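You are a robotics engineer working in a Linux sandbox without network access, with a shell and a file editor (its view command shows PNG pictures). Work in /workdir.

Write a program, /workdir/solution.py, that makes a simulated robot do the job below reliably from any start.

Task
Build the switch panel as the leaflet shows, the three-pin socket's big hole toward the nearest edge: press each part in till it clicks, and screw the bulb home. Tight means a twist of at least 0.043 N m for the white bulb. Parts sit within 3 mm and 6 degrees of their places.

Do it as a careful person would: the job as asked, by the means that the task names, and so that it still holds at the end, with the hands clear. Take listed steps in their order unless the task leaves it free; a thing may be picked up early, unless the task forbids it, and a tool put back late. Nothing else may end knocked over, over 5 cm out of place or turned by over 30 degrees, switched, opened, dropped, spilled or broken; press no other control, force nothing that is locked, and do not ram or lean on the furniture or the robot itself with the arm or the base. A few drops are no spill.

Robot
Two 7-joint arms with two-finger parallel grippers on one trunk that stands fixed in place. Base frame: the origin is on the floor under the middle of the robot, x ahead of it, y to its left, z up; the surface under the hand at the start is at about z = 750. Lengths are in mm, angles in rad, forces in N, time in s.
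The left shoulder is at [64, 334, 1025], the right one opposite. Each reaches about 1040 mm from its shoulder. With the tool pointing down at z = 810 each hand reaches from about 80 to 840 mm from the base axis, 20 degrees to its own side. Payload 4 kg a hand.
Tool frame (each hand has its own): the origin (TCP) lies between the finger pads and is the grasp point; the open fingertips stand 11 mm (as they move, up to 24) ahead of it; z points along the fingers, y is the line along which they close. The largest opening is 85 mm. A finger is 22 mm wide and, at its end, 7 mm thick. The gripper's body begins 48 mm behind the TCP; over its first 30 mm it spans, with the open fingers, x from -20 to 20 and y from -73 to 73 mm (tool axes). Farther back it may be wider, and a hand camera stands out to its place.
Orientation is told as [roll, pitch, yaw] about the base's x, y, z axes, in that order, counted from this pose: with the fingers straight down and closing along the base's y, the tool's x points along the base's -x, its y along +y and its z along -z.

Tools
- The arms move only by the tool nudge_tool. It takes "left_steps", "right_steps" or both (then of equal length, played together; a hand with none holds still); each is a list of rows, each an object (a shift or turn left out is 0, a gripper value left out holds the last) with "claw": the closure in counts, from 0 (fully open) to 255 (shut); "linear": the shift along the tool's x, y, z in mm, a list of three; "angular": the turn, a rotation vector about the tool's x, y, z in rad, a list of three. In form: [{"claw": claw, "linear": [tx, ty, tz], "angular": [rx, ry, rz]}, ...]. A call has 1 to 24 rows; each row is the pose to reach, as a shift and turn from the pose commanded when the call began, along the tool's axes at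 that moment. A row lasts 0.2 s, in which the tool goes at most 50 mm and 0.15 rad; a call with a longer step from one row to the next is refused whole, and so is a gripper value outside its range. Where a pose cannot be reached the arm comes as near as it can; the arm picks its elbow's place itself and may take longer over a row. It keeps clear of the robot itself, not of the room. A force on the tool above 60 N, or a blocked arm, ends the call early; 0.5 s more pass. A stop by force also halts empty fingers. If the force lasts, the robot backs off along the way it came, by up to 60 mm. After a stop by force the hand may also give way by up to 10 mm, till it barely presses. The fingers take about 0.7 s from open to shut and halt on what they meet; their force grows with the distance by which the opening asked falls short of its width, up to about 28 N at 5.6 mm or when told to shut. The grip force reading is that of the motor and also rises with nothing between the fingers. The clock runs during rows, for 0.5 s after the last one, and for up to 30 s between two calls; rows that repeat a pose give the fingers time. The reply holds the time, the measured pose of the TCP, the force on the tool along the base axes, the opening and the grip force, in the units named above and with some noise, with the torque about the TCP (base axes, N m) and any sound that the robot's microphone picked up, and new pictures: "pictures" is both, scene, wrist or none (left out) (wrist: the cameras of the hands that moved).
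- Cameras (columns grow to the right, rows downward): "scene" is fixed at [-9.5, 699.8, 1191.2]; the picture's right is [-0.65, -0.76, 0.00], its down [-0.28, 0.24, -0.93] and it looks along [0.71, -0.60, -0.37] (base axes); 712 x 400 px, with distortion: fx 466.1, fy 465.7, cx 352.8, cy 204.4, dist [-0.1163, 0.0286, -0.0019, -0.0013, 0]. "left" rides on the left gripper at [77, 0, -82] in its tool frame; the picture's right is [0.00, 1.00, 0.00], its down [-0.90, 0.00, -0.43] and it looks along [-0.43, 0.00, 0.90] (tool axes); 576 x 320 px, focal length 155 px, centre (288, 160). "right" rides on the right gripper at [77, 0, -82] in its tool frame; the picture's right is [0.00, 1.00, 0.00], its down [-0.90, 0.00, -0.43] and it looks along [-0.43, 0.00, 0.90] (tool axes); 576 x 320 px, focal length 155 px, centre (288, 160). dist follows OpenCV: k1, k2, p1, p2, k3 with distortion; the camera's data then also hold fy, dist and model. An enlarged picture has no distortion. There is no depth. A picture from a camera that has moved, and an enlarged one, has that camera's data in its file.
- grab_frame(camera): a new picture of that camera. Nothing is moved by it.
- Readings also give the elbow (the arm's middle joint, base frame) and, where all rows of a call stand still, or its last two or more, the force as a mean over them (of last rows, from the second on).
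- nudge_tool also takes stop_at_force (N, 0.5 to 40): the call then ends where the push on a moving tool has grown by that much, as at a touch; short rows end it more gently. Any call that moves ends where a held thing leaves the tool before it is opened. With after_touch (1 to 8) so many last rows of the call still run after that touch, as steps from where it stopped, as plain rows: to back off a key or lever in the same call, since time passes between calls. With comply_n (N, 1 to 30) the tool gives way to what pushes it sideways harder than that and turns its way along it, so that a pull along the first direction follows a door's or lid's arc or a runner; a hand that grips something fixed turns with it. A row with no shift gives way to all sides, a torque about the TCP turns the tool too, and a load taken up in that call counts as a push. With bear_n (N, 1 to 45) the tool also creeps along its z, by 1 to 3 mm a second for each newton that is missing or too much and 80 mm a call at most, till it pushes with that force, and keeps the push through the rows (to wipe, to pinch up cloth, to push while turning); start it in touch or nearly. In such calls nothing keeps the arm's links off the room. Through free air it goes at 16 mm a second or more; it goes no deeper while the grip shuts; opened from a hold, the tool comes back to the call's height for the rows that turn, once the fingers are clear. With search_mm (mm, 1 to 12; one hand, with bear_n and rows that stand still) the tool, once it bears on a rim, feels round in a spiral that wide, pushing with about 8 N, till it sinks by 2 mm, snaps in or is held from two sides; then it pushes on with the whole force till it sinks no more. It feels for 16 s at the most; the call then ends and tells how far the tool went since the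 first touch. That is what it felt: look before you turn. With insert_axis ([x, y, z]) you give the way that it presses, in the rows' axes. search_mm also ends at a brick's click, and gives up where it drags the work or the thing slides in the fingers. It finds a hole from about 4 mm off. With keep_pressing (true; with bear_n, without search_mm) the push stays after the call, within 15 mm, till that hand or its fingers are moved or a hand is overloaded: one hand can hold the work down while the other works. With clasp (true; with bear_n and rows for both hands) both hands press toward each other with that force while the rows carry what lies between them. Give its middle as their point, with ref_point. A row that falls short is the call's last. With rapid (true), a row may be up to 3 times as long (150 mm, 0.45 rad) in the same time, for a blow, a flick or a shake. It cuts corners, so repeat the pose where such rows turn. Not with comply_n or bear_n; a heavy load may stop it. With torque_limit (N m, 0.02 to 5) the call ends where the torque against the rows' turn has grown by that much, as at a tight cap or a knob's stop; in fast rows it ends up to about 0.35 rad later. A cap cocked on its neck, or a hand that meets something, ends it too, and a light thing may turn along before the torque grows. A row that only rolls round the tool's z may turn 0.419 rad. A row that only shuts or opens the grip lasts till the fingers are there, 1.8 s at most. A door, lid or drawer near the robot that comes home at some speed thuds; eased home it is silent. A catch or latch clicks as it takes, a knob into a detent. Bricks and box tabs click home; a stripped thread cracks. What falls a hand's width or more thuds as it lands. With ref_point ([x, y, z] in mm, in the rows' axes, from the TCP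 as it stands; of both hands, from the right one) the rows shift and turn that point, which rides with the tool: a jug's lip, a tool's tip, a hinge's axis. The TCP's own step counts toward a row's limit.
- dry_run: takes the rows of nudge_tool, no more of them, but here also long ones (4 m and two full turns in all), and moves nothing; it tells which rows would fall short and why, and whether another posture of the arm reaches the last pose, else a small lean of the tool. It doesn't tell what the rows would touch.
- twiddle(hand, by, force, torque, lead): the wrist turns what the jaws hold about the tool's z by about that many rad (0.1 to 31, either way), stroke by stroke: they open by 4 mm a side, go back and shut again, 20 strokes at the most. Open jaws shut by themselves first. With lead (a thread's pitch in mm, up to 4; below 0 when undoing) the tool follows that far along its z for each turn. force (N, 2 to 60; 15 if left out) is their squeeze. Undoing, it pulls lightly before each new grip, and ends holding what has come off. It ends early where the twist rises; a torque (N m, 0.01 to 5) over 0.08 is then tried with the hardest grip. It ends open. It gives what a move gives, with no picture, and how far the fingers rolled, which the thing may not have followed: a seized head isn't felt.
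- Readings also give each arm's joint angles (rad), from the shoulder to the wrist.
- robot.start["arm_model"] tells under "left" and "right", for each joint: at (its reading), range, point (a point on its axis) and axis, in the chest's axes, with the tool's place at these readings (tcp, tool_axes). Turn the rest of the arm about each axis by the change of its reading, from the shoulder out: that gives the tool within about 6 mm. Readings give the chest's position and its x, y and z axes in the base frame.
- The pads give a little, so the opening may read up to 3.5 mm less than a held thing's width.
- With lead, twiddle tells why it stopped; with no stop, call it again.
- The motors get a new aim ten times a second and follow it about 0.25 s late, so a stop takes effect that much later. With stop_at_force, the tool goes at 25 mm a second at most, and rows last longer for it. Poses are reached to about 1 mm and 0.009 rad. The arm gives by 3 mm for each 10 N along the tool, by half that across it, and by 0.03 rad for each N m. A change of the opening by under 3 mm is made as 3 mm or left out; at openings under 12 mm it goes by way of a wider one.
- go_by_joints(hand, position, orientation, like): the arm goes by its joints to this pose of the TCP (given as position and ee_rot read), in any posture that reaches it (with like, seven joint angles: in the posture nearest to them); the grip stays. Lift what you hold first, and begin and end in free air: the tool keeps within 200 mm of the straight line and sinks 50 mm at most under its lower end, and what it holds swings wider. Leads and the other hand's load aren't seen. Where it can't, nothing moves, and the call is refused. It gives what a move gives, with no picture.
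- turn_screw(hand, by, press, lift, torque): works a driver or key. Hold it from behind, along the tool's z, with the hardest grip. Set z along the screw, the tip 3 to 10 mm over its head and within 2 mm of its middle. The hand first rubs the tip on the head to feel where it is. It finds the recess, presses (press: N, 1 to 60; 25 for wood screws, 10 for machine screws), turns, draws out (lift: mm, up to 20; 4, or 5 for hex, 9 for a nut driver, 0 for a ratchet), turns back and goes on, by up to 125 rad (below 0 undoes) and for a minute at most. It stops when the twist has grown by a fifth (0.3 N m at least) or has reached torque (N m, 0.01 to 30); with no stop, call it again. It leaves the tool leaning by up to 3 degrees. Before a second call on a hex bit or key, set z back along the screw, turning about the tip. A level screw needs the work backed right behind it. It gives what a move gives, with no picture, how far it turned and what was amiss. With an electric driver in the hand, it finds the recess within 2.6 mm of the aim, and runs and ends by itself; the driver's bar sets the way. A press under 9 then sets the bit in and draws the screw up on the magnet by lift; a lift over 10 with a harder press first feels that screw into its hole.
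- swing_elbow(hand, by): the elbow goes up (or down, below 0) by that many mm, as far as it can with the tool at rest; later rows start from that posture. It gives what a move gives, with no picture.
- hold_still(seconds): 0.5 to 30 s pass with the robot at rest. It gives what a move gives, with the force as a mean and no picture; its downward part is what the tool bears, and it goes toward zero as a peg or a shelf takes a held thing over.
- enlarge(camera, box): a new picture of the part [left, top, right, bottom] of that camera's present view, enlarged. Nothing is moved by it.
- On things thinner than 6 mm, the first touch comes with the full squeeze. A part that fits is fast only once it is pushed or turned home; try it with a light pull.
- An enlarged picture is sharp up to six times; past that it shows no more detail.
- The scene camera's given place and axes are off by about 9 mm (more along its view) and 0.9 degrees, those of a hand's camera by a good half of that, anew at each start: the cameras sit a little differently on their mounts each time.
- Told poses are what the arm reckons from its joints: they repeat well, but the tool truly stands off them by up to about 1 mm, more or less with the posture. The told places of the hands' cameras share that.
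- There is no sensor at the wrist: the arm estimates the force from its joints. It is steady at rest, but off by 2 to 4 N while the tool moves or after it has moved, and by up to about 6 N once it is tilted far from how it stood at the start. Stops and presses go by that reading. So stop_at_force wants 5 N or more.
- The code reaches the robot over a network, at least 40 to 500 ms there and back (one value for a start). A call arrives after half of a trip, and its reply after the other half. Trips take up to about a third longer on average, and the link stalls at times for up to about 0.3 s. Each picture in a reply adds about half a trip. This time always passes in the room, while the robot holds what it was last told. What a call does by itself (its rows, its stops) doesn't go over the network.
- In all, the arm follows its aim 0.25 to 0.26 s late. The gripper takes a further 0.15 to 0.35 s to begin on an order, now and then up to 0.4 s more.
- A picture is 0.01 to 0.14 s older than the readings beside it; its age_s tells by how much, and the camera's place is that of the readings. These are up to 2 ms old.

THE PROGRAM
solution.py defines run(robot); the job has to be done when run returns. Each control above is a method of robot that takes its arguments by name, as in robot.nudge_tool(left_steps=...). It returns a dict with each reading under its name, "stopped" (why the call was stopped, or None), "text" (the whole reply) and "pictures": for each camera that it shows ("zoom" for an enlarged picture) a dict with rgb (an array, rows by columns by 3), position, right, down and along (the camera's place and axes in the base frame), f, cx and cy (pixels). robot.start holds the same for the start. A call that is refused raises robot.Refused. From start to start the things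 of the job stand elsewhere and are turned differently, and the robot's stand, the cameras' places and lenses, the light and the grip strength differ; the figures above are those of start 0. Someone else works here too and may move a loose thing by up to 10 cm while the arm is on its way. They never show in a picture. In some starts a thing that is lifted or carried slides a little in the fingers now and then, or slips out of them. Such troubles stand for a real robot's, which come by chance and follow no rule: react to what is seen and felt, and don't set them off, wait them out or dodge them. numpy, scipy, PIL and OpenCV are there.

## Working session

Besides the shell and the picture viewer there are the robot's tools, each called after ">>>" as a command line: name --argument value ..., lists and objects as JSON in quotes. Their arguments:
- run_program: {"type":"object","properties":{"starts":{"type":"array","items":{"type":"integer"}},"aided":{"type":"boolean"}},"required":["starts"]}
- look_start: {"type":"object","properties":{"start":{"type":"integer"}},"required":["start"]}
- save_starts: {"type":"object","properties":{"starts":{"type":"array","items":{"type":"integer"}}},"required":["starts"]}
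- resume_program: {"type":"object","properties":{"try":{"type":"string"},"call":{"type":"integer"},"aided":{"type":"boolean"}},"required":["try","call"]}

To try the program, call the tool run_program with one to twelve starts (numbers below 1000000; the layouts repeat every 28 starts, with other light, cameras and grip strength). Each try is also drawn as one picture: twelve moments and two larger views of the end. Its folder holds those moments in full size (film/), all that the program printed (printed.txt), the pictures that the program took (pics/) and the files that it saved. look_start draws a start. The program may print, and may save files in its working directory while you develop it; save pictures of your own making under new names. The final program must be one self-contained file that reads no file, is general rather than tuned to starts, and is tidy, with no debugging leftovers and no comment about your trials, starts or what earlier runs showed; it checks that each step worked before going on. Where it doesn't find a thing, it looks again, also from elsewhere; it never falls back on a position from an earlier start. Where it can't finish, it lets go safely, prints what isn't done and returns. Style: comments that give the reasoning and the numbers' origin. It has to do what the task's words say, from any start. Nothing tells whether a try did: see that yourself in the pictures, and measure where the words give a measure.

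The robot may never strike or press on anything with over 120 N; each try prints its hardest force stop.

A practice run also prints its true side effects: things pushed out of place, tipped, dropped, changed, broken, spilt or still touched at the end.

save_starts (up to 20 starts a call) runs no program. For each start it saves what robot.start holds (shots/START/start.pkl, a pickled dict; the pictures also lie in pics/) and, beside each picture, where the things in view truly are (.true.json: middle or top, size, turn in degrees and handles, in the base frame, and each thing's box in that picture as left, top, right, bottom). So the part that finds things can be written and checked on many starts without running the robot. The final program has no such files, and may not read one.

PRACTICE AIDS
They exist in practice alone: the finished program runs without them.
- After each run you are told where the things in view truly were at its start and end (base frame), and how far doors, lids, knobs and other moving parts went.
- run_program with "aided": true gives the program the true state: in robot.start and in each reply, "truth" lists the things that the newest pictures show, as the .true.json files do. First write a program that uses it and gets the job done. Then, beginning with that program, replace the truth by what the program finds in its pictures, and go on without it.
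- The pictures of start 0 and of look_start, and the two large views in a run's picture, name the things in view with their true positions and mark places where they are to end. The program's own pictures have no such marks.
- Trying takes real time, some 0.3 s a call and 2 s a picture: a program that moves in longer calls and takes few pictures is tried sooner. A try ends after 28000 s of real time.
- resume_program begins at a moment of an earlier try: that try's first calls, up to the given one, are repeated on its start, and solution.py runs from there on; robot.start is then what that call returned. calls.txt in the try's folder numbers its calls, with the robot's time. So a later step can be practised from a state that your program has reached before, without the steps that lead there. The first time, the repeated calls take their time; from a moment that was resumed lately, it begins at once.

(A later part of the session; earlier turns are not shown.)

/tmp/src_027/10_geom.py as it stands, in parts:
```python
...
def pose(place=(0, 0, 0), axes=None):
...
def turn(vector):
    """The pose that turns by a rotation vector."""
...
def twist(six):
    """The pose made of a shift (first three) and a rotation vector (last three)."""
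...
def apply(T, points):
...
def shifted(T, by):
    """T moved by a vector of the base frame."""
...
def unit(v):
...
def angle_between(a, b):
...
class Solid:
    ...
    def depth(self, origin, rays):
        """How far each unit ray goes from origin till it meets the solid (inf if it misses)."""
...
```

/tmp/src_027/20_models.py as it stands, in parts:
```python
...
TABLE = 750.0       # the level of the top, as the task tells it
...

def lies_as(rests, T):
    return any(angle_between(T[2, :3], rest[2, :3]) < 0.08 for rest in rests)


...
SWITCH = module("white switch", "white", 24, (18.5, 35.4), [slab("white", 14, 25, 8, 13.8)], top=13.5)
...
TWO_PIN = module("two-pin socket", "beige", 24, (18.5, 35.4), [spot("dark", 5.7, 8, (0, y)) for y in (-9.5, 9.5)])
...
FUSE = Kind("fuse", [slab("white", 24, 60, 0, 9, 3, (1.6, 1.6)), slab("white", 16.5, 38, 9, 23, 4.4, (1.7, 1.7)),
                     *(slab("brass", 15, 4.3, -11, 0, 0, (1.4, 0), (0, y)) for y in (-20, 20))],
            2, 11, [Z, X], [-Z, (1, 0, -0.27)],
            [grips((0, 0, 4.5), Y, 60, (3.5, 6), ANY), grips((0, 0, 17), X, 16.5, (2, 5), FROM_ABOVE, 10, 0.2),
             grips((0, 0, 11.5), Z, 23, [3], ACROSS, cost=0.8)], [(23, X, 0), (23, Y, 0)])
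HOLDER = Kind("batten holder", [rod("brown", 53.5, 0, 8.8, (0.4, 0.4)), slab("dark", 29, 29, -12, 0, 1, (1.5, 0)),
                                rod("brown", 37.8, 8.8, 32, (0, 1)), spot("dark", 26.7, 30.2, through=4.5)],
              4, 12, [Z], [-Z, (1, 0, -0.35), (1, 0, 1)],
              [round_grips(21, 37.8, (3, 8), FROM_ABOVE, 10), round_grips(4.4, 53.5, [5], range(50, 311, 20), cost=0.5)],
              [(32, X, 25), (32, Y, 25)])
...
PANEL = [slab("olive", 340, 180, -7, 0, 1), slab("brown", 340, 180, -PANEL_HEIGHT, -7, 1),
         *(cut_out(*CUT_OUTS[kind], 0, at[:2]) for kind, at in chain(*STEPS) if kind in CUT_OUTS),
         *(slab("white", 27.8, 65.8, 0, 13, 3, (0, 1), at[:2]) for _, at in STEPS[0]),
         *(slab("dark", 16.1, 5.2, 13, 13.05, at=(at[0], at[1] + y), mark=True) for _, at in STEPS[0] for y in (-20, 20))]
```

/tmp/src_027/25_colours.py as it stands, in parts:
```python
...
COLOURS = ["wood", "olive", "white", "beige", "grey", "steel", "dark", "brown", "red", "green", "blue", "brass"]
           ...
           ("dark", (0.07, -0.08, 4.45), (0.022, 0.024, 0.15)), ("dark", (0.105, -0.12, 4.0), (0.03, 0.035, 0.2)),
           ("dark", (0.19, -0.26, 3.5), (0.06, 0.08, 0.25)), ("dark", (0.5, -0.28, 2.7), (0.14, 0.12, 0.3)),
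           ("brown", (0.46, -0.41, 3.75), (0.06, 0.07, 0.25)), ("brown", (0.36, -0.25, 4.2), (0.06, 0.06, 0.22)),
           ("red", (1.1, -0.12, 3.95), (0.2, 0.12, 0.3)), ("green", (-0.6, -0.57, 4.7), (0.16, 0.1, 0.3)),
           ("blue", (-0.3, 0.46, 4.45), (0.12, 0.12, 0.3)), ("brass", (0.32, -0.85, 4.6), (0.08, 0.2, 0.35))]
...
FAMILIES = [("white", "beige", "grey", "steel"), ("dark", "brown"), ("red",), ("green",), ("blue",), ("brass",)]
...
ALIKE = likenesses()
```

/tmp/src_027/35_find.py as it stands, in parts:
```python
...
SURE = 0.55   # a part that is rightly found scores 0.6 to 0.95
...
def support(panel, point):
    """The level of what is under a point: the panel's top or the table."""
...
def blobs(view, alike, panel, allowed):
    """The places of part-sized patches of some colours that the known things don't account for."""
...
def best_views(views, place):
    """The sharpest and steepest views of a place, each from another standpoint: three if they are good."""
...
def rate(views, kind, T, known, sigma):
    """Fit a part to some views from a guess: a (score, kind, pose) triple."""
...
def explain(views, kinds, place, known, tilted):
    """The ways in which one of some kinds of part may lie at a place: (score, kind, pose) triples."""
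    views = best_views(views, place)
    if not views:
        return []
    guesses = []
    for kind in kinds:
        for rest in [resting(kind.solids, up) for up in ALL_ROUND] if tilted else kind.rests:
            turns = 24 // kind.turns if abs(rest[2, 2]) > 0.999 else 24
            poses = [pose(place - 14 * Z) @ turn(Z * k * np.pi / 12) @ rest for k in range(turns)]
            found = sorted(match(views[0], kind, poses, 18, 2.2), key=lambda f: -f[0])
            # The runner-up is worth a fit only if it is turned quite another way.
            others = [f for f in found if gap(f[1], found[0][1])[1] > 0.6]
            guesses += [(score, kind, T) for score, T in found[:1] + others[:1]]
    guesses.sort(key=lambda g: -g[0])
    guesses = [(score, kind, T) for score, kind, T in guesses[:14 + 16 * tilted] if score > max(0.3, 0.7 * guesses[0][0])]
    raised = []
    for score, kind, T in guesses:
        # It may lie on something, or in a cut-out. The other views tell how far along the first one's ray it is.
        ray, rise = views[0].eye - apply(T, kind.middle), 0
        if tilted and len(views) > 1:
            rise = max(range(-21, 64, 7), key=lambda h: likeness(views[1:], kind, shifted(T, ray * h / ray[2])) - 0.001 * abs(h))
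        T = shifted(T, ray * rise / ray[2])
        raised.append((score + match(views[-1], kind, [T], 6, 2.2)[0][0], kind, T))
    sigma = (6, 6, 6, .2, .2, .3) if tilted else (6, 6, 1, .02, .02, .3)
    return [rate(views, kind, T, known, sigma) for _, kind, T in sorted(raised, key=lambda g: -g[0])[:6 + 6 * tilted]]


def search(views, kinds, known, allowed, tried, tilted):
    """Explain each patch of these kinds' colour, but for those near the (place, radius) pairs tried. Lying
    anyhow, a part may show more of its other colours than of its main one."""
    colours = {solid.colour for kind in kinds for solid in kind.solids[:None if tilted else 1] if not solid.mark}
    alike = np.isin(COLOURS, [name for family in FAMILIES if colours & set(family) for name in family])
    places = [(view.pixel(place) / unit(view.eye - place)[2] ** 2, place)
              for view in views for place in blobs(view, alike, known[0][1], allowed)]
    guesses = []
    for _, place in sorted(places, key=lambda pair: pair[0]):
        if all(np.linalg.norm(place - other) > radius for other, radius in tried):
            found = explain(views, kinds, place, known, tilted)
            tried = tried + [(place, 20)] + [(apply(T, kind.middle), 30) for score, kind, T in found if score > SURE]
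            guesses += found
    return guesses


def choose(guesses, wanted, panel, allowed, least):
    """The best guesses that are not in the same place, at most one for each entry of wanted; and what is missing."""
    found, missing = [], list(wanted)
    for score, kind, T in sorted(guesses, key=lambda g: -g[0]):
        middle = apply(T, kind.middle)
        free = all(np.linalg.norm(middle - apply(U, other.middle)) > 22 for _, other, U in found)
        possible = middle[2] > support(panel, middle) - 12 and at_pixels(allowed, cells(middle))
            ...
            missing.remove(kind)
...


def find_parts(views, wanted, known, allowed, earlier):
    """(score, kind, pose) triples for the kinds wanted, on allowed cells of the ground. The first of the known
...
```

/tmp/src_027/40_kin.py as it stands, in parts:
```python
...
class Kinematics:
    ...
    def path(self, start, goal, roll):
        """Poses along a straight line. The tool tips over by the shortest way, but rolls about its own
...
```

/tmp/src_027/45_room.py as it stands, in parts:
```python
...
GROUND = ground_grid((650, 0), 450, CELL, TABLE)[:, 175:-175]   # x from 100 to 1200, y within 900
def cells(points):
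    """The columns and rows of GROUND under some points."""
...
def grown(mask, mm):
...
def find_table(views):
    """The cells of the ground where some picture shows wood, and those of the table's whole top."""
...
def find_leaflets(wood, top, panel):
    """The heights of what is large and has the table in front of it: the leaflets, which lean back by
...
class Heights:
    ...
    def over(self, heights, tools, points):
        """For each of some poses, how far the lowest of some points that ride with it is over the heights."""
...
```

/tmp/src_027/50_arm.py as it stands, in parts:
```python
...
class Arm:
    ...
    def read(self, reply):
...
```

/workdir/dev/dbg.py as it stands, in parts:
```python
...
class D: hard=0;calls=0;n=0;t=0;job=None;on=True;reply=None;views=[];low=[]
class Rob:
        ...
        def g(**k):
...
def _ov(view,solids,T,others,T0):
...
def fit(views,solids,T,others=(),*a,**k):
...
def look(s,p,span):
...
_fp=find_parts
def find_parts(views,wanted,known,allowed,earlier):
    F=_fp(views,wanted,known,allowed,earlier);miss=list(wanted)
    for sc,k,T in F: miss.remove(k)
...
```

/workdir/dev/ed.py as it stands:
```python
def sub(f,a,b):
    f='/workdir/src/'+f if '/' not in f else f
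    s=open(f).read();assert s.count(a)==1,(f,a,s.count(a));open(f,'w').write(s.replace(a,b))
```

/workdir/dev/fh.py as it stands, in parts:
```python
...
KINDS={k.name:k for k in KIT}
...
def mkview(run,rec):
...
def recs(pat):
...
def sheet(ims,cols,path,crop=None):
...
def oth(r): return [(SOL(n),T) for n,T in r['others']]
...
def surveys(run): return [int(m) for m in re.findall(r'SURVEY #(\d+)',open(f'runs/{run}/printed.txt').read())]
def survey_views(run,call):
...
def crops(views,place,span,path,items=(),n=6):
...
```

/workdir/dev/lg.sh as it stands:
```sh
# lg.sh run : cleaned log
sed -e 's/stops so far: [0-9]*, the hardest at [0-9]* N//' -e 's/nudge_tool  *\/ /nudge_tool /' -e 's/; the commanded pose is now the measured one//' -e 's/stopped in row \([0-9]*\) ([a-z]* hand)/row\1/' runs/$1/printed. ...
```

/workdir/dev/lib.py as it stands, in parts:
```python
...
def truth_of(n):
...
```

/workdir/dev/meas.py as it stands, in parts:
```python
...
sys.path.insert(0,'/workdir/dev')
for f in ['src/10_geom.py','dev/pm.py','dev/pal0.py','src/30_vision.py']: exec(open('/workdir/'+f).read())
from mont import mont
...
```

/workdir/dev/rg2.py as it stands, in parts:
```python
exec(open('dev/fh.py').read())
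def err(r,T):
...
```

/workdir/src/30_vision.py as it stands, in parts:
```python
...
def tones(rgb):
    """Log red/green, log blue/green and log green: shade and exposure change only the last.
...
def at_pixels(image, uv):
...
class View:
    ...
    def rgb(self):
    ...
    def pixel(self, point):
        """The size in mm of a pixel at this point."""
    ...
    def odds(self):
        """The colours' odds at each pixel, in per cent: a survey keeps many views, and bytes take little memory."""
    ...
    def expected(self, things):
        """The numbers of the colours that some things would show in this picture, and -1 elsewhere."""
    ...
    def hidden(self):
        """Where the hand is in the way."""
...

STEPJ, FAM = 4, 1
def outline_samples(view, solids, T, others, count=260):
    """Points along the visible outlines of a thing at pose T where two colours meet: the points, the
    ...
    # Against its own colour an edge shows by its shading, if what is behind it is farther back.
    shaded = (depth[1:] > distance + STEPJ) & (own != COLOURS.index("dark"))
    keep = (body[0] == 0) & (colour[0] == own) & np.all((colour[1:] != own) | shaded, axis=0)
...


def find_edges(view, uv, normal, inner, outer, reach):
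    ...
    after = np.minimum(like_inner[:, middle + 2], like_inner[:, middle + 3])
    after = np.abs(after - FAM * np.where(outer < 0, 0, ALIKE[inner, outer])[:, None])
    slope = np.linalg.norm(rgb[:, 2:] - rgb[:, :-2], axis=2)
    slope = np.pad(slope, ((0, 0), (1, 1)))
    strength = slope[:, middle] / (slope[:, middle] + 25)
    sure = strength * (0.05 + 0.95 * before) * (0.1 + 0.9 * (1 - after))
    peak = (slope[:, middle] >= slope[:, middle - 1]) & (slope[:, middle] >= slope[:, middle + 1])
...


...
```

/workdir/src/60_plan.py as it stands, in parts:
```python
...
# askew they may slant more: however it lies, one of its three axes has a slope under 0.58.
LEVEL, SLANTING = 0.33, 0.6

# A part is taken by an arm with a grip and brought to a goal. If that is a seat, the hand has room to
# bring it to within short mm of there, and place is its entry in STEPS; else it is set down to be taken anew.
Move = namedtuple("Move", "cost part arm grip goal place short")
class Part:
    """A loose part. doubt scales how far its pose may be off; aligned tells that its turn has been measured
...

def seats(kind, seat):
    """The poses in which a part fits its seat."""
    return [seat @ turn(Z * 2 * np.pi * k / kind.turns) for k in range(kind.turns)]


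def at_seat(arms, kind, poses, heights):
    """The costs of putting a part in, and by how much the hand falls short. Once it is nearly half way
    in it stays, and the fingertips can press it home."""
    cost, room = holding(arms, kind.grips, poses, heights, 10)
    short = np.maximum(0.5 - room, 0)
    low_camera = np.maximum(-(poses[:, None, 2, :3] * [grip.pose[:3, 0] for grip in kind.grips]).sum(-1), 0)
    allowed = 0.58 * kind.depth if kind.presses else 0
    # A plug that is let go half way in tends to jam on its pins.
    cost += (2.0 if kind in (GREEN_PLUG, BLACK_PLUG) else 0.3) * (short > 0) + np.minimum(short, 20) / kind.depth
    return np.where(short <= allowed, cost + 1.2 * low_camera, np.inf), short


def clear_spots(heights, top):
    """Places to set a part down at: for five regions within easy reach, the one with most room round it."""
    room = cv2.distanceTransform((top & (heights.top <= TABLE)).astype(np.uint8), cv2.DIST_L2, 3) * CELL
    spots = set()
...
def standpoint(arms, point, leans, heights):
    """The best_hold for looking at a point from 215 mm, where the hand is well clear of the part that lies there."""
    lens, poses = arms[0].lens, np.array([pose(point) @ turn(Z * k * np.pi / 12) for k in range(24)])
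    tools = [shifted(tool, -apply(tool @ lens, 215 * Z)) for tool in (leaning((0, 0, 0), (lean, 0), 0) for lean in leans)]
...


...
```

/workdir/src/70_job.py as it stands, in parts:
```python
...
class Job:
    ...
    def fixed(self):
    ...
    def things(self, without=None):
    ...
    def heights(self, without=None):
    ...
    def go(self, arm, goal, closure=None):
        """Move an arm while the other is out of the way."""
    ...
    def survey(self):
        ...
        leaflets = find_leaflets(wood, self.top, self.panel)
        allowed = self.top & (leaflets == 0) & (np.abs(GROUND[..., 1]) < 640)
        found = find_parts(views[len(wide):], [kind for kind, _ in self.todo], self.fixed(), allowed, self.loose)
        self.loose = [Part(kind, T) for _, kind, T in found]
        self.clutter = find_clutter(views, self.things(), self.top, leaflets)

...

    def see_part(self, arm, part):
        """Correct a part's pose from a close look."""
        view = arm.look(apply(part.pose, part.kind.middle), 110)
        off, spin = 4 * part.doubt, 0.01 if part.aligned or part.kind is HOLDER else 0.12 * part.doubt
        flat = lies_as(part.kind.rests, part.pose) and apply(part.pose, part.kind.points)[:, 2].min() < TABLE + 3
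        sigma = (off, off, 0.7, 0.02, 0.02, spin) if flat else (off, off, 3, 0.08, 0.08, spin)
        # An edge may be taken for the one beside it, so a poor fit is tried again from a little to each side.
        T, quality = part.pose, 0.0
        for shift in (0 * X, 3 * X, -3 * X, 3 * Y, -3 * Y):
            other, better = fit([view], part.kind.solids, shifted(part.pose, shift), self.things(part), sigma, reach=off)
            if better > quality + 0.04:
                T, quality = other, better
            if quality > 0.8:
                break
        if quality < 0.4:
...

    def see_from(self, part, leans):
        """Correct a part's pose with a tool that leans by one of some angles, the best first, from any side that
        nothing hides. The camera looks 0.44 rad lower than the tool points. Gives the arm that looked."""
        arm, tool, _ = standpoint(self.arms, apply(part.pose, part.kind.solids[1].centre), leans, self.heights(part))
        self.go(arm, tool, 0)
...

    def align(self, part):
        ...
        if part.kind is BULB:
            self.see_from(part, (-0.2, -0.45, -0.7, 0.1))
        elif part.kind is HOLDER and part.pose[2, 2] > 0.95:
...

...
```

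```bash
cd /workdir && python3 - <<'E'
exec(open('dev/ed.py').read())
sub('30_vision.py','STEPJ, FAM = 4, 1\n','')
sub('30_vision.py','''    shaded = (depth[1:] > distance + STEPJ) &''','''    shaded = (depth[1:] > distance + 4) &''')
sub('30_vision.py','''    after = np.abs(after - FAM * np.where(outer < 0, 0, ALIKE[inner, outer])[:, None])
''','''    amiss = np.abs(after - np.where(outer < 0, 0, ALIKE[inner, outer])[:, None])
''')
sub('30_vision.py','(0.1 + 0.9 * (1 - after))','(1 - 0.9 * amiss)')
E
grep -h "SURVEY" runs/025_*/printed.txt runs/027_*/printed.txt | grep -v "missing \[\] low \[\]" | cut -c1-200 | head -50
cat > /tmp/t.py <<'E'
exec(open('dev/fh.py').read())
for run,p in (('025_start23',(486,505)),('025_start14',(772,507)),('027_start40',(669,377))):
    call=surveys(run)[0];st,V,C,fixed,top=survey_views(run,call);wood,top=find_table(V);leaf=find_leaflets(wood,top,st['panel']);allowed=top&(leaf==0)&(np.abs(GROUND[...,1])<640)
    p=np.array([*p,762.]);alike=np.isin(COLOURS,FAMILIES[0])
    for v in C: v.known=v.expected(fixed)
    B=[(i,b) for i,v in enumerate(C) for b in blobs(v,alike,st['panel'],allowed) if np.linalg.norm(b-p)<45]
    print(run,B,[C.index(v) for v in best_views(C,p)],[t for t in truth_of(int(run[9:])) if np.linalg.norm(t['centre']-p)<70])
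    for i,b in B[:1]: print([(round(s,2),k.name,T[:3,3]) for s,k,T in explain(C,[SWITCH,FUSE,TWO_PIN],b,fixed,False)])
    crops(C,p,150,'/tmp/c%s.png'%run,n=4)
cv2.imwrite('/tmp/m.png',np.vstack([cv2.imread('/tmp/c%s.png'%r) for r in ('025_start23','025_start14','027_start40')]))
E
export OMP_NUM_THREADS=1 OPENBLAS_NUM_THREADS=1; python3 /tmp/t.py
```

```text
  SURVEY #46 18 missing [] low [('white switch', [378.0, 111.0, 762.0], 0.55), ('black plug', [576.0, -451.0, 763.0], 0.49), ('two-pin socket', [435.0, -305.0, 766.0], 0.48)]
  SURVEY #48 18 missing [] low [('white switch', [269.0, 188.0, 808.0], 0.36)]
  SURVEY #259 12 missing [] low [('white switch', [772.0, 505.0, 762.0], 0.48)]
  SURVEY #785 1 missing [] low [('bulb', [687.0, -69.0, 813.0], 0.71)]
  SURVEY #834 1 missing [] low [('bulb', [686.0, -69.0, 813.0], 0.71)]
  SURVEY #884 1 missing [] low [('bulb', [686.0, -69.0, 813.0], 0.71)]
  SURVEY #933 1 missing [] low [('bulb', [686.0, -69.0, 813.0], 0.71)]
  SURVEY #47 18 missing [] low [('white switch', [627.0, 190.0, 762.0], 0.55)]
  SURVEY #47 18 missing [] low [('two-pin socket', [408.0, -379.0, 766.0], 0.53), ('white switch', [658.0, 421.0, 762.0], 0.48)]
  SURVEY #235 13 missing [] low [('two-pin socket', [408.0, -379.0, 766.0], 0.53), ('white switch', [659.0, 421.0, 762.0], 0.51)]
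  SURVEY #423 8 missing [] low [('two-pin socket', [408.0, -378.0, 766.0], 0.53)]
  SURVEY #253 13 missing [] low [('white switch', [753.0, 268.0, 762.0], 0.54)]
  SURVEY #46 18 missing [] low [('black plug', [455.0, -155.0, 763.0], 0.53), ('two-pin socket', [562.0, -375.0, 765.0], 0.41)]
  SURVEY #46 18 missing [] low [('fan regulator', [614.0, -234.0, 766.0], 0.54), ('three-pin socket', [537.0, -352.0, 766.0], 0.54), ('white switch', [640.0, 472.0, 762.0], 0.54)]
  SURVEY #47 18 missing [] low [('white switch', [195.0, 504.0, 765.0], 0.32)]
  SURVEY #202 15 missing [] low [('white switch', [486.0, 505.0, 762.0], 0.41)]
  SURVEY #550 3 missing [] low [('green plug', [864.0, -192.0, 759.0], 0.4)]
  SURVEY #595 3 missing [] low [('green plug', [864.0, -192.0, 759.0], 0.4)]
  SURVEY #640 3 missing [] low [('green plug', [865.0, -192.0, 758.0], 0.4)]
  SURVEY #687 3 missing [] low [('green plug', [864.0, -192.0, 758.0], 0.39)]
  SURVEY #732 3 missing [] low [('green plug', [865.0, -192.0, 758.0], 0.4)]
  SURVEY #778 3 missing [] low [('green plug', [865.0, -192.0, 759.0], 0.41)]
  SURVEY #823 3 missing [] low [('green plug', [864.0, -193.0, 759.0], 0.4)]
  SURVEY #46 18 missing [] low [('red indicator', [575.0, -442.0, 762.0], 0.54)]
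  SURVEY #563 3 missing [] low [('black plug', [786.0, -462.0, 763.0], 0.55)]
  SURVEY #46 18 missing [] low [('black plug', [449.0, -204.0, 763.0], 0.54), ('two-pin socket', [552.0, -320.0, 766.0], 0.49)]
  SURVEY #46 18 missing [] low [('green plug', [676.0, -304.0, 763.0], 0.51), ('black plug', [805.0, -294.0, 762.0], 0.44)]
  SURVEY #46 18 missing [] low [('batten holder', [375.0, -418.0, 762.0], 0.5), ('white switch', [790.0, 631.0, 766.0], 0.3)]
  SURVEY #214 16 missing [] low [('batten holder', [374.0, -417.0, 762.0], 0.51), ('white switch', [669.0, 377.0, 762.0], 0.47), ('fuse', [202.0, 500.0, 772.0], 0.41)]
  SURVEY #261 16 missing [] low [('batten holder', [375.0, -418.0, 762.0], 0.47), ('white switch', [669.0, 377.0, 762.0], 0.46), ('fuse', [202.0, 500.0, 772.0], 0.45)]
  SURVEY #308 16 missing [] low [('fuse', [192.0, 505.0, 762.0], 0.5), ('white switch', [669.0, 376.0, 762.0], 0.47), ('batten holder', [375.0, -418.0, 762.0], 0.47)]
  SURVEY #361 16 missing [] low [('white switch', [669.0, 376.0, 762.0], 0.49), ('batten holder', [375.0, -418.0, 762.0], 0.47), ('fuse', [197.0, 505.0, 761.0], 0.46)]
  SURVEY #410 16 missing [] low [('batten holder', [374.0, -418.0, 762.0], 0.5), ('fuse', [193.0, 505.0, 763.0], 0.5), ('white switch', [669.0, 377.0, 762.0], 0.48)]
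  SURVEY #462 16 missing [] low [('batten holder', [374.0, -418.0, 762.0], 0.52), ('white switch', [669.0, 376.0, 762.0], 0.47), ('fuse', [197.0, 505.0, 761.0], 0.45)]
  SURVEY #510 16 missing [] low [('batten holder', [374.0, -418.0, 762.0], 0.5), ('white switch', [669.0, 376.0, 762.0], 0.47), ('fuse', [197.0, 505.0, 761.0], 0.45)]
  SURVEY #46 18 missing [] low [('white switch', [378.0, 112.0, 762.0], 0.53), ('black plug', [577.0, -449.0, 763.0], 0.51), ('two-pin socket', [435.0, -305.0, 766.0], 0.47)]
  SURVEY #122 17 missing [] low [('black plug', [577.0, -449.0, 763.0], 0.52), ('two-pin socket', [435.0, -304.0, 766.0], 0.51)]
  SURVEY #46 18 missing [] low [('fuse', [637.0, 441.0, 762.0], 0.52), ('white switch', [773.0, 507.0, 762.0], 0.46)]
  SURVEY #47 18 missing [] low [('black plug', [490.0, -246.0, 763.0], 0.55)]
  SURVEY #46 18 missing [] low [('black plug', [453.0, -155.0, 763.0], 0.43), ('two-pin socket', [559.0, -377.0, 770.0], 0.4)]
  SURVEY #141 16 missing [] low [('two-pin socket', [559.0, -377.0, 770.0], 0.55), ('black plug', [453.0, -155.0, 763.0], 0.45)]
  SURVEY #498 6 missing [] low [('black plug', [453.0, -155.0, 763.0], 0.45), ('two-pin socket', [562.0, -381.0, 768.0], 0.41)]
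  SURVEY #556 6 missing [] low [('black plug', [453.0, -155.0, 763.0], 0.47), ('two-pin socket', [563.0, -379.0, 764.0], 0.44)]
  SURVEY #692 3 missing [] low [('black plug', [453.0, -155.0, 763.0], 0.47)]
  SURVEY #745 3 missing [] low [('black plug', [453.0, -155.0, 763.0], 0.47)]
  SURVEY #46 17 missing ['white switch'] low [('black plug', [551.0, -226.0, 763.0], 0.52)]
  SURVEY #94 17 missing ['white switch'] low [('black plug', [551.0, -226.0, 763.0], 0.54)]
  SURVEY #336 11 missing [] low [('white switch', [486.0, 506.0, 762.0], 0.32)]
025_start23 [(0, array([486.61, 504.81, 764.  ])), (1, array([486.74, 504.8 , 764.  ]))] [0] [{'name': 'white switch', 'centre': [486.0, 505.0, 762.0], 'size': [24.0, 57.0, 30.0], 'yaw': 106.0, 'tilt': 80, 'foot_top_z': [747.0, 776.0], 'box': [238, 316, 274, 343]}]
[(np.float64(0.28), 'fuse', array([487.57, 494.92, 763.52])), (np.float64(0.24), 'fuse', array([487.33, 495.5 , 762.  ])), (np.float64(0.3), 'white switch', array([485.47, 507.17, 766.  ])), (np.float64(0.33), 'fuse', array([484.18, 507.12, 760.99])), (np.float64(0.21), 'white switch', array([478.82, 505.49, 772.57])), (np.float64(0.19), 'white switch', array([486.15, 506.4 , 772.57]))]
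025_start14 [(2, array([772.43, 506.16, 764.  ])), (3, array([772.58, 506.13, 764.  ]))] [2] [{'name': 'white switch', 'centre': [772.0, 507.0, 762.0], 'size': [24.0, 57.0, 30.0], 'yaw': 137.0, 'tilt': 80, 'foot_top_z': [747.0, 776.0], 'box': [349, 156, 360, 167]}]
[(np.float64(0.2), 'fuse', array([779.46, 500.81, 763.52])), (np.float64(0.23), 'white switch', array([771.22, 504.51, 772.57])), (np.float64(0.42), 'fuse', array([770.77, 506.78, 761.01])), (np.float64(0.24), 'white switch', array([770.28, 506.2 , 766.01])), (np.float64(0.22), 'fuse', array([779.24, 500.91, 762.  ])), (np.float64(0.21), 'white switch', array([771.02, 501.48, 772.57]))]
027_start40 [(2, array([668.43, 376.89, 764.  ])), (16, array([670.05, 373.23, 764.  ]))] [2] [{'name': 'white switch', 'centre': [669.0, 377.0, 762.0], 'size': [24.0, 57.0, 30.0], 'yaw': 109.0, 'tilt': 80, 'foot_top_z': [747.0, 776.0], 'box': [337, 149, 354, 161]}]
[(np.float64(0.3), 'fuse', array([670.07, 367.2 , 763.52])), (np.float64(0.23), 'fuse', array([670.7 , 369.08, 762.  ])), (np.float64(0.32), 'fuse', array([668.75, 379.25, 761.  ])), (np.float64(0.28), 'white switch', array([668.19, 378.55, 766.  ])), (np.float64(0.22), 'white switch', array([669.82, 378.62, 772.56])), (np.float64(0.23), 'white switch', array([670.42, 379.34, 772.58]))]
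```

View /tmp/m.png

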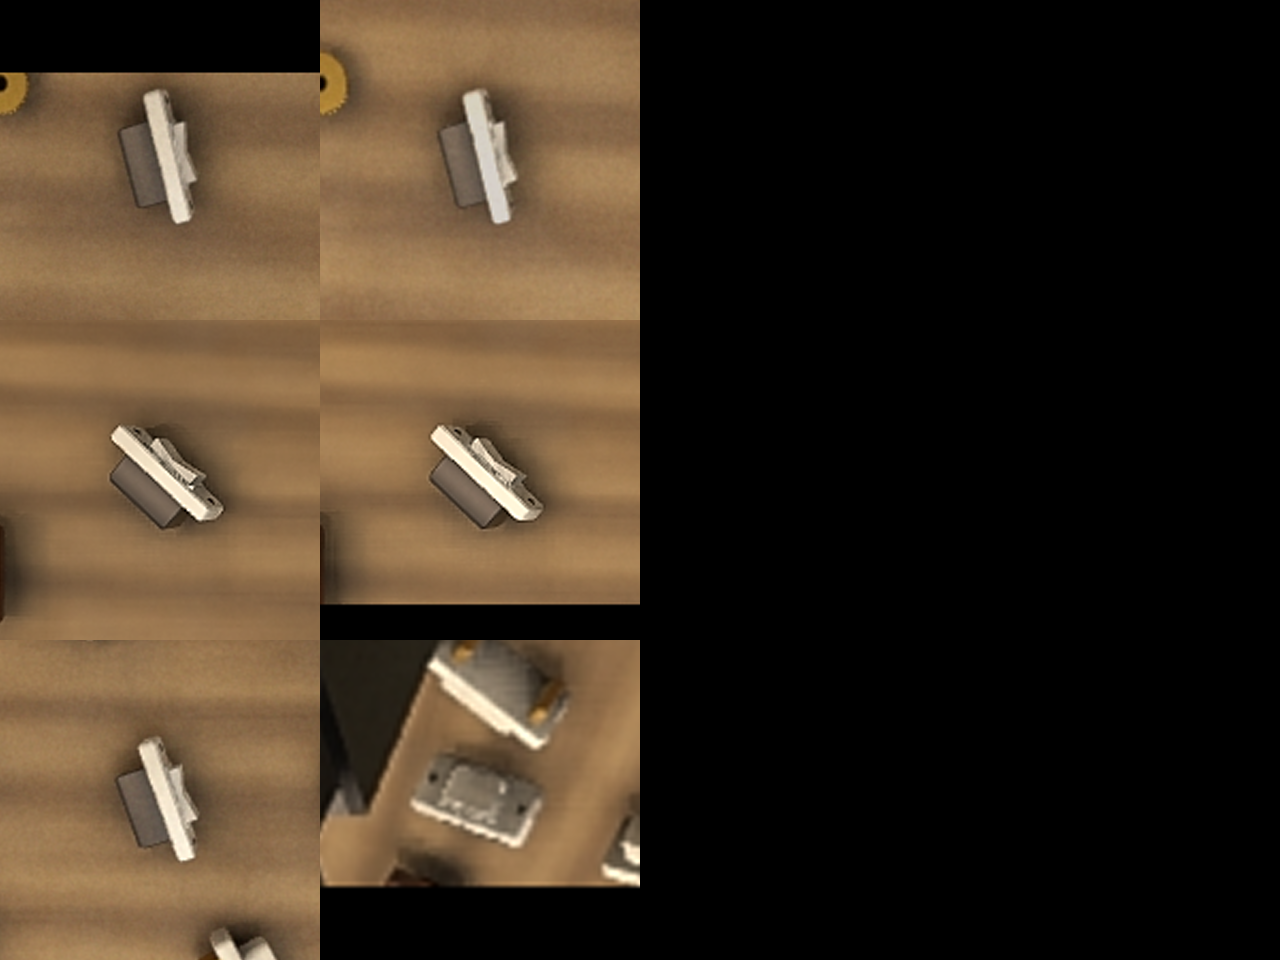

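```bash
cd /workdir && cat > /tmp/t.py <<'E'
exec(open('dev/fh.py').read())
rows=[]
for run in sorted(os.path.basename(d) for d in glob.glob('runs/02[57]_*')):
    call=surveys(run)[0];st,V,C,fixed,top=survey_views(run,call)
    for k,T,_,_ in st['loose']:
        K=KINDS[k];m=apply(T,K.middle)
        if not lies_as(K.steady,T): continue
        for v in best_views(C,m):
            e=v.expected([(K.solids,T)])
            for c in set(e.ravel())-{-1}:
                mask=(cv2.erode((e==c).astype('u1'),np.ones((5,5)))>0)&~v.hidden()
                if mask.sum()>40:
                    t=np.median(tones(v.rgb[mask]),0);o=v.odds()[mask].mean(0)/100
                    rows.append((run,k,COLOURS[c],t,float(o@ALIKE[c]),COLOURS[o.argmax()],np.degrees(np.arccos(unit(v.eye-m)[2]))))
pickle.dump(rows,open('/tmp/tones.pkl','wb'))
G=collections.defaultdict(list)
for r in rows: G[r[1],r[2]].append(r)
for k,L in sorted(G.items()):
    a=np.array([r[4] for r in L]);bad=[r for r in L if r[4]<0.6]
    print(k,len(L),np.percentile(a,[5,25,50]),'bad',len(bad),np.median([r[3] for r in bad],0) if bad else '',np.std([r[3] for r in bad],0) if bad else '',collections.Counter(r[5] for r in bad).most_common(3),np.median([r[6] for r in bad]).round() if bad else '')
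E
export OMP_NUM_THREADS=1 OPENBLAS_NUM_THREADS=1; time python3 /tmp/t.py
```

```text
Traceback (most recent call last):
  File "/tmp/t.py", line 4, in <module>
    call=surveys(run)[0];st,V,C,fixed,top=survey_views(run,call)
                                          ~~~~~~~~~~~~^^^^^^^^^^
  File "<string>", line 35, in survey_views
  File "<string>", line 32, in state
FileNotFoundError: [Errno 2] No such file or directory: 'runs/025_start13/state046.pkl'

real	0m0.707s
user	0m0.643s
sys	0m0.060s
```

```bash
cd /workdir && ls runs/025_start1[34]/ | head -20; sed -i "s/glob.glob('runs\/02\[57\]_\*'))/glob.glob('runs\/02[57]_*') if glob.glob(d+'\/state04*'))/" /tmp/t.py; export OMP_NUM_THREADS=1 OPENBLAS_NUM_THREADS=1; time python3 /tmp/t.py
```

```text
runs/025_start13/:
calls.txt
film
film.png
pics
printed.txt
solution.py

runs/025_start14/:
calls.txt
f001.jpg
f002.jpg
f003.jpg
f004.jpg
f005.jpg
f006.jpg
f007.jpg
f008.jpg
f009.jpg
f010.jpg
('batten holder', 'brown') 36 [0.71 0.78 0.86] bad 0   [] 
('black plug', 'dark') 40 [0.67 0.79 0.87] bad 0   [] 
('blue knob', 'blue') 46 [1. 1. 1.] bad 0   [] 
('bulb', 'steel') 41 [0.6  0.63 0.69] bad 2 [ 0.1  -0.19  4.62] [0.   0.   0.04] [('white', 2)] 38.0
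('bulb', 'white') 41 [0.96 0.97 0.97] bad 0   [] 
('fan regulator', 'dark') 2 [0.84 0.85 0.85] bad 0   [] 
('fan regulator', 'grey') 46 [0.92 0.95 0.96] bad 0   [] 
('fuse', 'brass') 76 [0.59 0.92 1.  ] bad 5 [ 0.17 -0.67  4.95] [0.04 0.09 0.25] [('brass', 4), ('olive', 1)] 21.0
('fuse', 'white') 132 [0.92 0.95 0.96] bad 0   [] 
('green plug', 'brass') 1 [0.63 0.63 0.63] bad 0   [] 
('green plug', 'green') 41 [0.98 0.99 1.  ] bad 1 [-0.49 -0.5   4.81] [0. 0. 0.] [('green', 1)] 35.0
('red indicator', 'dark') 42 [0.73 0.92 0.96] bad 1 [ 0.12 -0.13  4.48] [0. 0. 0.] [('white', 1)] 16.0
('red indicator', 'red') 45 [0.93 0.98 1.  ] bad 0   [] 
('three-pin socket', 'beige') 39 [0.94 0.95 0.96] bad 0   [] 
('three-pin socket', 'dark') 2 [0.76 0.76 0.76] bad 0   [] 
('two-pin socket', 'beige') 42 [0.87 0.94 0.96] bad 0   [] 
('two-pin socket', 'dark') 4 [0.88 0.89 0.9 ] bad 0   [] 
('white switch', 'dark') 260 [0.33 0.83 0.92] bad 20 [ 0.14 -0.14  4.47] [0.01 0.01 0.11] [('white', 18), ('dark', 2)] 24.0
('white switch', 'white') 261 [0.91 0.94 0.96] bad 0   [] 
real	0m43.347s
user	0m42.366s
sys	0m0.444s
```

```bash
cd /workdir && python3 - <<'E'
exec(open('dev/ed.py').read())
sub('25_colours.py','''           ("dark", (0.19, -0.26, 3.5), (0.06, 0.08, 0.25)), ("dark", (0.5, -0.28, 2.7), (0.14, 0.12, 0.3)),
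''','''           ("dark", (0.19, -0.26, 3.5), (0.06, 0.08, 0.25)), ("dark", (0.5, -0.28, 2.7), (0.14, 0.12, 0.3)),
           ("dark", (0.14, -0.135, 4.47), (0.022, 0.025, 0.15)),
''')
s=open('src/35_find.py').read()
a=s.index('def search(views');b=s.index('def choose(');c=s.index('def find_parts(')
s=s[:a]+'''def patches(views, family, panel, allowed):
    """The places of the blobs of a family of colours, those from the best views first."""
    places = [(view.pixel(place) / unit(view.eye - place)[2] ** 2, place)
              for view in views for place in blobs(view, np.isin(COLOURS, family), panel, allowed)]
    return [place for _, place in sorted(places, key=lambda pair: pair[0])]


def middle_of(guess):
    _, kind, T = guess
    return apply(T, kind.middle)


def apart(place, others, distance):
    return all(np.linalg.norm(place - other) > distance for other in others)


def choose(guesses, wanted, panel, allowed, least):
    """The best guesses that are not in the same place, at most one for each entry of wanted; and what is missing."""
    found, missing = [], list(wanted)
    for guess in sorted(guesses, key=lambda g: -g[0]):
        (score, kind, _), middle = guess, middle_of(guess)
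        possible = middle[2] > support(panel, middle) - 12 and at_pixels(allowed, cells(middle))
        if score > least and kind in missing and possible and apart(middle, map(middle_of, found), 22):
            missing.remove(kind)
            found.append(guess)
    return found, missing


def of_family(kinds, family):
    return [kind for kind in dict.fromkeys(kinds) if kind.colour in family]


def expect(views, known):
    for view in views:
        view.known = view.expected(known)
    return views


def guess_parts(views, wanted, known, allowed, earlier):
    """Guesses at the parts wanted: where they lay earlier, and lying flat at each other patch of their colour."""
    guesses = [rate(best_views(views, apply(part.pose, part.kind.middle)), part.kind, part.pose, known,
                    (3, 3, 1, .02, .02, .1)) for part in earlier]
    for family in FAMILIES:
        kinds, tried = of_family(wanted, family), []
        for place in patches(views, family, known[0][1], allowed) if kinds else []:
            sure = [middle_of(guess) for guess in guesses if guess[0] > SURE and guess[1] in kinds]
            if apart(place, tried, 20) and apart(place, sure, 30):
                tried.append(place)
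                guesses += explain(views, kinds, place, known, False)
    return guesses


def examine(views, kinds, place, known, earlier):
    """Guesses from close views of a place. If nothing lies flat there, a part may have fallen anyhow, or have
    tipped in its seat; there its colour may not set it off, so the search starts from its earlier pose too."""
    guesses = explain(views, kinds, place, known, False)
    if all(score < SURE for score, _, _ in guesses):
        guesses += explain(views, kinds, place, known, True)
        guesses += [rate(views, part.kind, part.pose @ twist((0, 0, z, x, y, 0)), known, (4, 4, 4, .2, .2, .1))
                    for part in earlier if part.kind in kinds and not apart(place, [part.pose[:3, 3]], 40)
                    for z, x, y in product((-4, 4), (-0.2, 0, 0.2), (-0.6, -0.3, 0, 0.3, 0.6))]
    return guesses


def find_parts(views, wanted, known, allowed, earlier, closer):
    """(score, kind, pose) triples for the kinds wanted, on allowed cells of the ground. The first of the known
    things is the panel. While a part is in doubt, closer is asked for new views of the likeliest places."""
    panel = known[0][1]
    rough = guess_parts(expect(views, known), wanted, known, allowed, earlier)
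    guesses, missing = choose(rough, wanted, panel, allowed, SURE)
    known = known + [(kind.solids, T) for _, kind, T in guesses]
    expect(views, known)
    leads = [(1.0, apply(part.pose, part.kind.middle), [part.kind.colour]) for part in earlier]
    for family in FAMILIES:
        for place in patches(views, family, panel, allowed) if of_family(missing, family) else []:
            scores = [guess[0] for guess in rough if guess[1].colour in family and not apart(place, [middle_of(guess)], 30)]
            leads.append((max(scores, default=0), place, family))
    seen = []
    for _, place, family in sorted(leads, key=lambda lead: -lead[0]):
        found, missing = choose(guesses, wanted, panel, allowed, SURE)
        kinds = of_family(missing, family)
        if kinds and len(seen) < 10 and apart(place, seen, 25) and apart(place, map(middle_of, found), 18):
            seen.append(place)
            guesses += examine(expect(closer(place), known), kinds, place, known, earlier)
    return choose(guesses, wanted, panel, allowed, 0.12)[0]
'''
open('src/35_find.py','w').write(s)
sub('35_find.py','if score > max(0.3, 0.7 * guesses[0][0])]','if score > max(0.3, 0.7 * guesses[0][0])]')
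sub('70_job.py','''        allowed = self.top & (leaflets == 0) & (np.abs(GROUND[..., 1]) < 640)
        found = find_parts(views[len(wide):], [kind for kind, _ in self.todo], self.fixed(), allowed, self.loose)
''','''        allowed = ~grown(~self.top, 10) & (leaflets == 0) & (np.abs(GROUND[..., 1]) < 640)
        self.clutter = TABLE + np.maximum(leaflets, 60)
        found = find_parts(views[len(wide):], [kind for kind, _ in self.todo], self.fixed(), allowed, self.loose, self.closer)
''')
sub('70_job.py','''    def see_part(self, arm, part):
''','''    def closer(self, place):
        """Close views of a place from above and from the side, as far as they can be had."""
        views = []
        for leans in (OVERHEAD, (0.25, 0.45)):
            with suppress(Trouble):
                arm, tool, _ = standpoint(self.arms, place, leans, self.heights())
                self.go(arm, tool, 0)
                views.append(arm.look(place, 140))
        return views

    def see_part(self, arm, part):
''')
sub('70_job.py','self.see_from(part, (-0.2, -0.45, -0.7, 0.1))','self.see_from(part, OVERHEAD)')
sub('60_plan.py','''LEVEL, SLANTING = 0.33, 0.6
''','''LEVEL, SLANTING = 0.33, 0.6
# Leans of the tool for a look from above, the best first: the camera looks 0.44 rad lower than the tool points.
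OVERHEAD = (-0.2, -0.45, -0.7, 0.1)
''')
sub('70_job.py','''        """Correct a part's pose with a tool that leans by one of some angles, the best first, from any side that
        nothing hides. The camera looks 0.44 rad lower than the tool points. Gives the arm that looked."""
''','''        """Correct a part's pose from a standpoint. Gives the arm that looked."""
''')
sub('60_plan.py','''    """The best_hold for looking at a point from 215 mm, where the hand is well clear of the part that lies there."""
''','''    """The best_hold for looking at a point from 215 mm, where the hand is well clear of what lies there: with the
    tool leaning by one of some angles, the best first, from any side that nothing hides."""
''')
# see_part with tipped poses
sub('70_job.py','''        off, spin = 4 * part.doubt, 0.01 if part.aligned or part.kind is HOLDER else 0.12 * part.doubt
        flat = lies_as(part.kind.rests, part.pose) and apply(part.pose, part.kind.points)[:, 2].min() < TABLE + 3
        sigma = (off, off, 0.7, 0.02, 0.02, spin) if flat else (off, off, 3, 0.08, 0.08, spin)
        # An edge may be taken for the one beside it, so a poor fit is tried again from a little to each side.
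        T, quality = part.pose, 0.0
        for shift in (0 * X, 3 * X, -3 * X, 3 * Y, -3 * Y):
            other, better = fit([view], part.kind.solids, shifted(part.pose, shift), self.things(part), sigma, reach=off)
            if better > quality + 0.04:
                T, quality = other, better
''','''        off, spin = 4 * part.doubt, 0.01 if part.aligned or part.kind is HOLDER else 0.12 * part.doubt
        # An edge may be taken for the one beside it, and the part may have tipped over. So a poor fit is tried
        # again from a little to each side, and from the nearby ways of lying.
        T, quality, starts = part.pose, 0.0, [part.pose, *tipped(part.kind, part.pose)]
        for shift, start in product((0 * X, 3 * X, -3 * X, 3 * Y, -3 * Y), starts):
            flat = lies_as(part.kind.rests, start) and apply(start, part.kind.points)[:, 2].min() < TABLE + 3
            sigma = (off, off, 0.7, 0.02, 0.02, spin) if flat else (off, off, 3, 0.08, 0.08, spin)
            other, better = fit([view], part.kind.solids, shifted(start, shift), self.things(part), sigma, reach=off)
            if better > quality + 0.04:
                T, quality = other, better
''')
sub('20_models.py','''def lies_as(rests, T):
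    return any(angle_between(T[2, :3], rest[2, :3]) < 0.08 for rest in rests)
''','''def seats(kind, seat):
    """The poses in which a part looks the same as in one of them, and so fits the same seat."""
    return [seat @ turn(Z * 2 * np.pi * k / kind.turns) for k in range(kind.turns)]


def lies_as(rests, T):
    return any(angle_between(T[2, :3], rest[2, :3]) < 0.08 for rest in rests)


def tipped(kind, T):
    """The other poses that a part on the table comes to rest in by tipping less than 0.6 rad."""
    if apply(T, kind.points)[:, 2].min() < TABLE + 8:
        for rest in kind.rests:
            alike = min(seats(kind, T), key=lambda U: angle_between(U[2, :3], rest[2, :3]))
            up = alike[:3, :3] @ rest[2, :3]
            if 0.08 < angle_between(up, Z) < 0.6:
                lying = turn(unit(np.cross(up, Z)) * angle_between(up, Z)) @ alike
                lying = shifted(lying, apply(T, kind.middle) - apply(lying, kind.middle))
                yield shifted(lying, (TABLE - apply(lying, kind.points)[:, 2].min()) * Z)
''')
sub('60_plan.py','''def seats(kind, seat):
    """The poses in which a part fits its seat."""
    return [seat @ turn(Z * 2 * np.pi * k / kind.turns) for k in range(kind.turns)]


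''','')
sub('/workdir/dev/dbg.py','''def find_parts(views,wanted,known,allowed,earlier):
    F=_fp(views,wanted,known,allowed,earlier)''','''_ex=examine
def examine(views,kinds,place,known,earlier):
    G=_ex(views,kinds,place,known,earlier);G.sort(key=lambda g:-g[0])
    print('    EXAMINE #%d'%D.calls,place,len(views),[(k.name,round(float(sc),2),T[:3,3].round().tolist(),int(np.degrees(np.arccos(np.clip(T[2,2],-1,1))))) for sc,k,T in G[:2]])
    if views and G: cv2.imwrite('e%03d.jpg'%D.calls,np.hstack([_ov(v,G[0][1].solids,G[0][2],known,None) for v in views]))
    return G
def find_parts(views,wanted,known,allowed,earlier,closer):
    F=_fp(views,wanted,known,allowed,earlier,closer)''')
E
cat > dev/rg4.py <<'E'
exec(open('dev/rg2.py').read().split("if __name__")[0])
class A: pass
def part(r,v):
    a=A();a.pose=v.tool;a.look=lambda *k:v;j=Job.__new__(Job);j.things=lambda p:oth(r)
    p=Part(KINDS[r['solids']],r['T']);p.doubt=r['a'][0][0]/4;p.aligned=r['a'][0][5]<.02
    try: j.see_part(a,p)
    except Trouble: return None
    return p.pose
Q=collections.defaultdict(list);last=None
for pat in sys.argv[1].split(','):
  for r in recs(pat):
    if r['who']!='see_part' or r['views'][0][0]==last: continue
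    last=r['views'][0][0]
    if r['q']>0.85: continue
    v=mkview(r['run'],r['views'][0]);T=part(r,v)
    if T is None: print(r['run'],r['n'],r['solids'][:9],'none',round(r['q'],2));continue
    e=err(r,T);ch=np.degrees(abs(np.arccos(np.clip(T[2,2],-1,1))-np.arccos(np.clip(r['T'][2,2],-1,1))))
    if e[0]>3.5 or e[1]>4 or ch>4: print(r['run'],r['n'],r['solids'][:9],round(r['q'],2),np.round(err(r,r['T1']),1),np.round(e,1),'changed %.0f'%ch)
E
export OMP_NUM_THREADS=1 OPENBLAS_NUM_THREADS=1; time python3 -W ignore dev/rg4.py 025,027
```

```text
025_start14 62 white swi none 0.0
025_start18 77 white swi none 0.0
025_start21 85 white swi none 0.02
025_start23 30 three-pin none 0.0
025_start24 142 black plu none 0.15
027_start27 92 white swi 0.84 [3.7 1.1] [3.7 1.1] changed 0
027_start27 129 black plu 0.56 [nan nan] [nan nan] changed 13
027_start40 25 fuse 0.57 [ 3.1 15.8] [1.1 0.6] changed 15
027_start40 60 fuse none 0.0
027_start40 66 fuse none 0.0
027_start40 72 fuse none 0.16
027_start40 78 fuse none 0.0
027_start40 84 fuse none 0.2
027_start40 90 fuse none 0.0
027_start40 96 fuse none 0.0
027_start49 15 fuse none 0.0
027_start49 74 white swi 0.49 [3.9 0.8] [3.9 0.9] changed 0
027_start49 91 white swi 0.6 [3.5 1. ] [3.8 1. ] changed 0
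027_start49 124 two-pin s 0.59 [ 3.7 20.3] [1.  0.1] changed 24
027_start49 156 two-pin s 0.39 [ 3.4 17.6] [1.  0.1] changed 19
027_start49 169 two-pin s 0.65 [ 2.7 15.8] [0.6 0.1] changed 17
027_start49 214 green plu none 0.0
027_start49 220 green plu none 0.0
027_start51 1 fuse none 0.0
027_start51 138 green plu none 0.0
027_start51 144 green plu none 0.0
real	0m35.358s
user	0m34.515s
sys	0m0.273s
```

```bash
cd /workdir && cat > /tmp/t.py <<'E'
exec(open('dev/rg4.py').read().split("Q=coll")[0])
ims=[]
for run,n in (('027_start27',129),('027_start49',74),('027_start49',91)):
    r=next(r for r in recs(run) if r['n']==n);v=mkview(run,r['views'][0]);T=part(r,v);S=SOL(r['solids'])
    print(r['T'][2,:3],T[2,:3])
    ims+=[ov(v,S,r['T1'],oth(r),'%s %d q%.2f'%(run,n,r['q'])),ov(v,S,T,oth(r),'new')]
r=next(r for r in recs('027_start49') if r['n']==137);v=mkview('027_start49',r['views'][0]);T,q=fit([v],PANEL,r['T'],oth(r),*r['a'],**r['k'])
sheet(ims,6,'/tmp/m1.png',260)
a=cv2.imread('/tmp/m1.png');b=cv2.resize(ov(v,PANEL,T,oth(r),'%.2f'%q),None,fx=2,fy=2,interpolation=cv2.INTER_CUBIC)
cv2.imwrite('/tmp/m.png',np.vstack([a,np.pad(b,((0,0),(0,a.shape[1]-b.shape[1]),(0,0)))]))
E
export OMP_NUM_THREADS=1 OPENBLAS_NUM_THREADS=1; python3 /tmp/t.py; sh dev/lg.sh 027_start27 170 | grep -A22 "fit129 "
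```

```text
[0.2  0.1  0.97] [ 0. -0.  1.]
[0.98 0.   0.19] [ 0.98 -0.    0.19]
[0.98 0.   0.19] [ 0.98 -0.    0.19]
    fit129 see_part q 0.56 [ 804.9 -294.4  760.8] [-0.1 -0.8 -0.8  0.4  2.6  1.4] 
    fit130 see_part q 0.54 [ 805.6 -294.3  760.4] [-2.5 -0.7 -1.3 -0.1  1.4  1.4] 
    fit131 see_part q 0.60 [ 804.3 -294.6  761.4] [ 2.2 -0.9 -0.2  0.5  3.6  1.3] 
    fit132 see_part q 0.57 [ 805.  -294.2  760.6] [-0.  -3.6 -1.   1.   2.6  1.6] 
    fit133 see_part q 0.59 [ 804.7 -294.8  761.3] [-0.4  1.9 -0.4  0.1  2.1  1.4] 
    line #466 9 z 789.8 err [-0.3 -0.4  0.7] 0.3 deg F [-0.1 -0.4 -1.2] w 51.5
    fit134 see_held q 0.38 [435.5  31.  846.4] [-0.2  0.4  0.3 -0.1  0.  -0.1] 
    fit135 see_held q 0.44 [435.6  30.9 846.3] [-0.1  0.3  0.2 -2.1 -0.5 -0.2] 
    fit136 see_held q 0.27 [434.9  32.6 843.4] [-0.8  2.   2.3 -2.1 -0.6 -0.2] 
    fit137 see_held q 0.24 [436.5  27.8 848.4] [-0.8  2.   2.3 -1.1 -0.4 -0.1] 
    fit138 see_held q 0.37 [434.9  32.9 844.7] [ 0.8 -2.5 -1.4  1.7  0.7 -0.3] 
    fit139 see_held q 0.29 [436.4  29.8 849.7] [ 0.7 -0.8 -1.4  1.8  0.9 -0.2] 
    fit140 see_held q 0.02 [438.1  24.  846.3] [-0.1  0.6  0.5 -0.6 -0.2  0. ] 
    fit141 see_held q 0.28 [434.3  34.2 846.4] [ 1.  -3.4 -1.9  1.8  0.7 -0.2] 
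    fit142 see_panel q 0.54 [458.9  -7.3 791.7] [-0.  -0.5 -0.3 -0.  -0.  -0.1] E [-1.1 -1.3  0.3] -1
    line #473  z 845.5 err [-0.4  0.5 -0.2] 0.3 deg F [-0.7 -1.2 -1. ] w 37.3
    line #474  z 845.6 err [-0.1  0.4 -0.1] 0.4 deg F [-0.7 -0.4 -1.2] w 37.3
    line #475 14 z 841.0 err [ 0.6 -0.2  6.3] 0.4 deg F [-2.4 -2.6  8.7] w 36.8
      #476 nudge_tool the right tool went since the first touch: [0.9, 1.1, -8.1] / row10: it sank and bears again, or is held from two sides
    bear #476 10 ['search_mm'] z 832.8 d [ 0.6  1.3 -8.2] 2.3 deg F [-0.5  0.3 -1.3] w 36.3
      #477 nudge_tool heard: snap
    bear #477 20 ['comply_n'] z 827.8 d [ 0.2 -0.6 -5. ] 0.6 deg F [-1.8 -2.1 20.3] w 36.3
Looking again: no arm has room or reach
```

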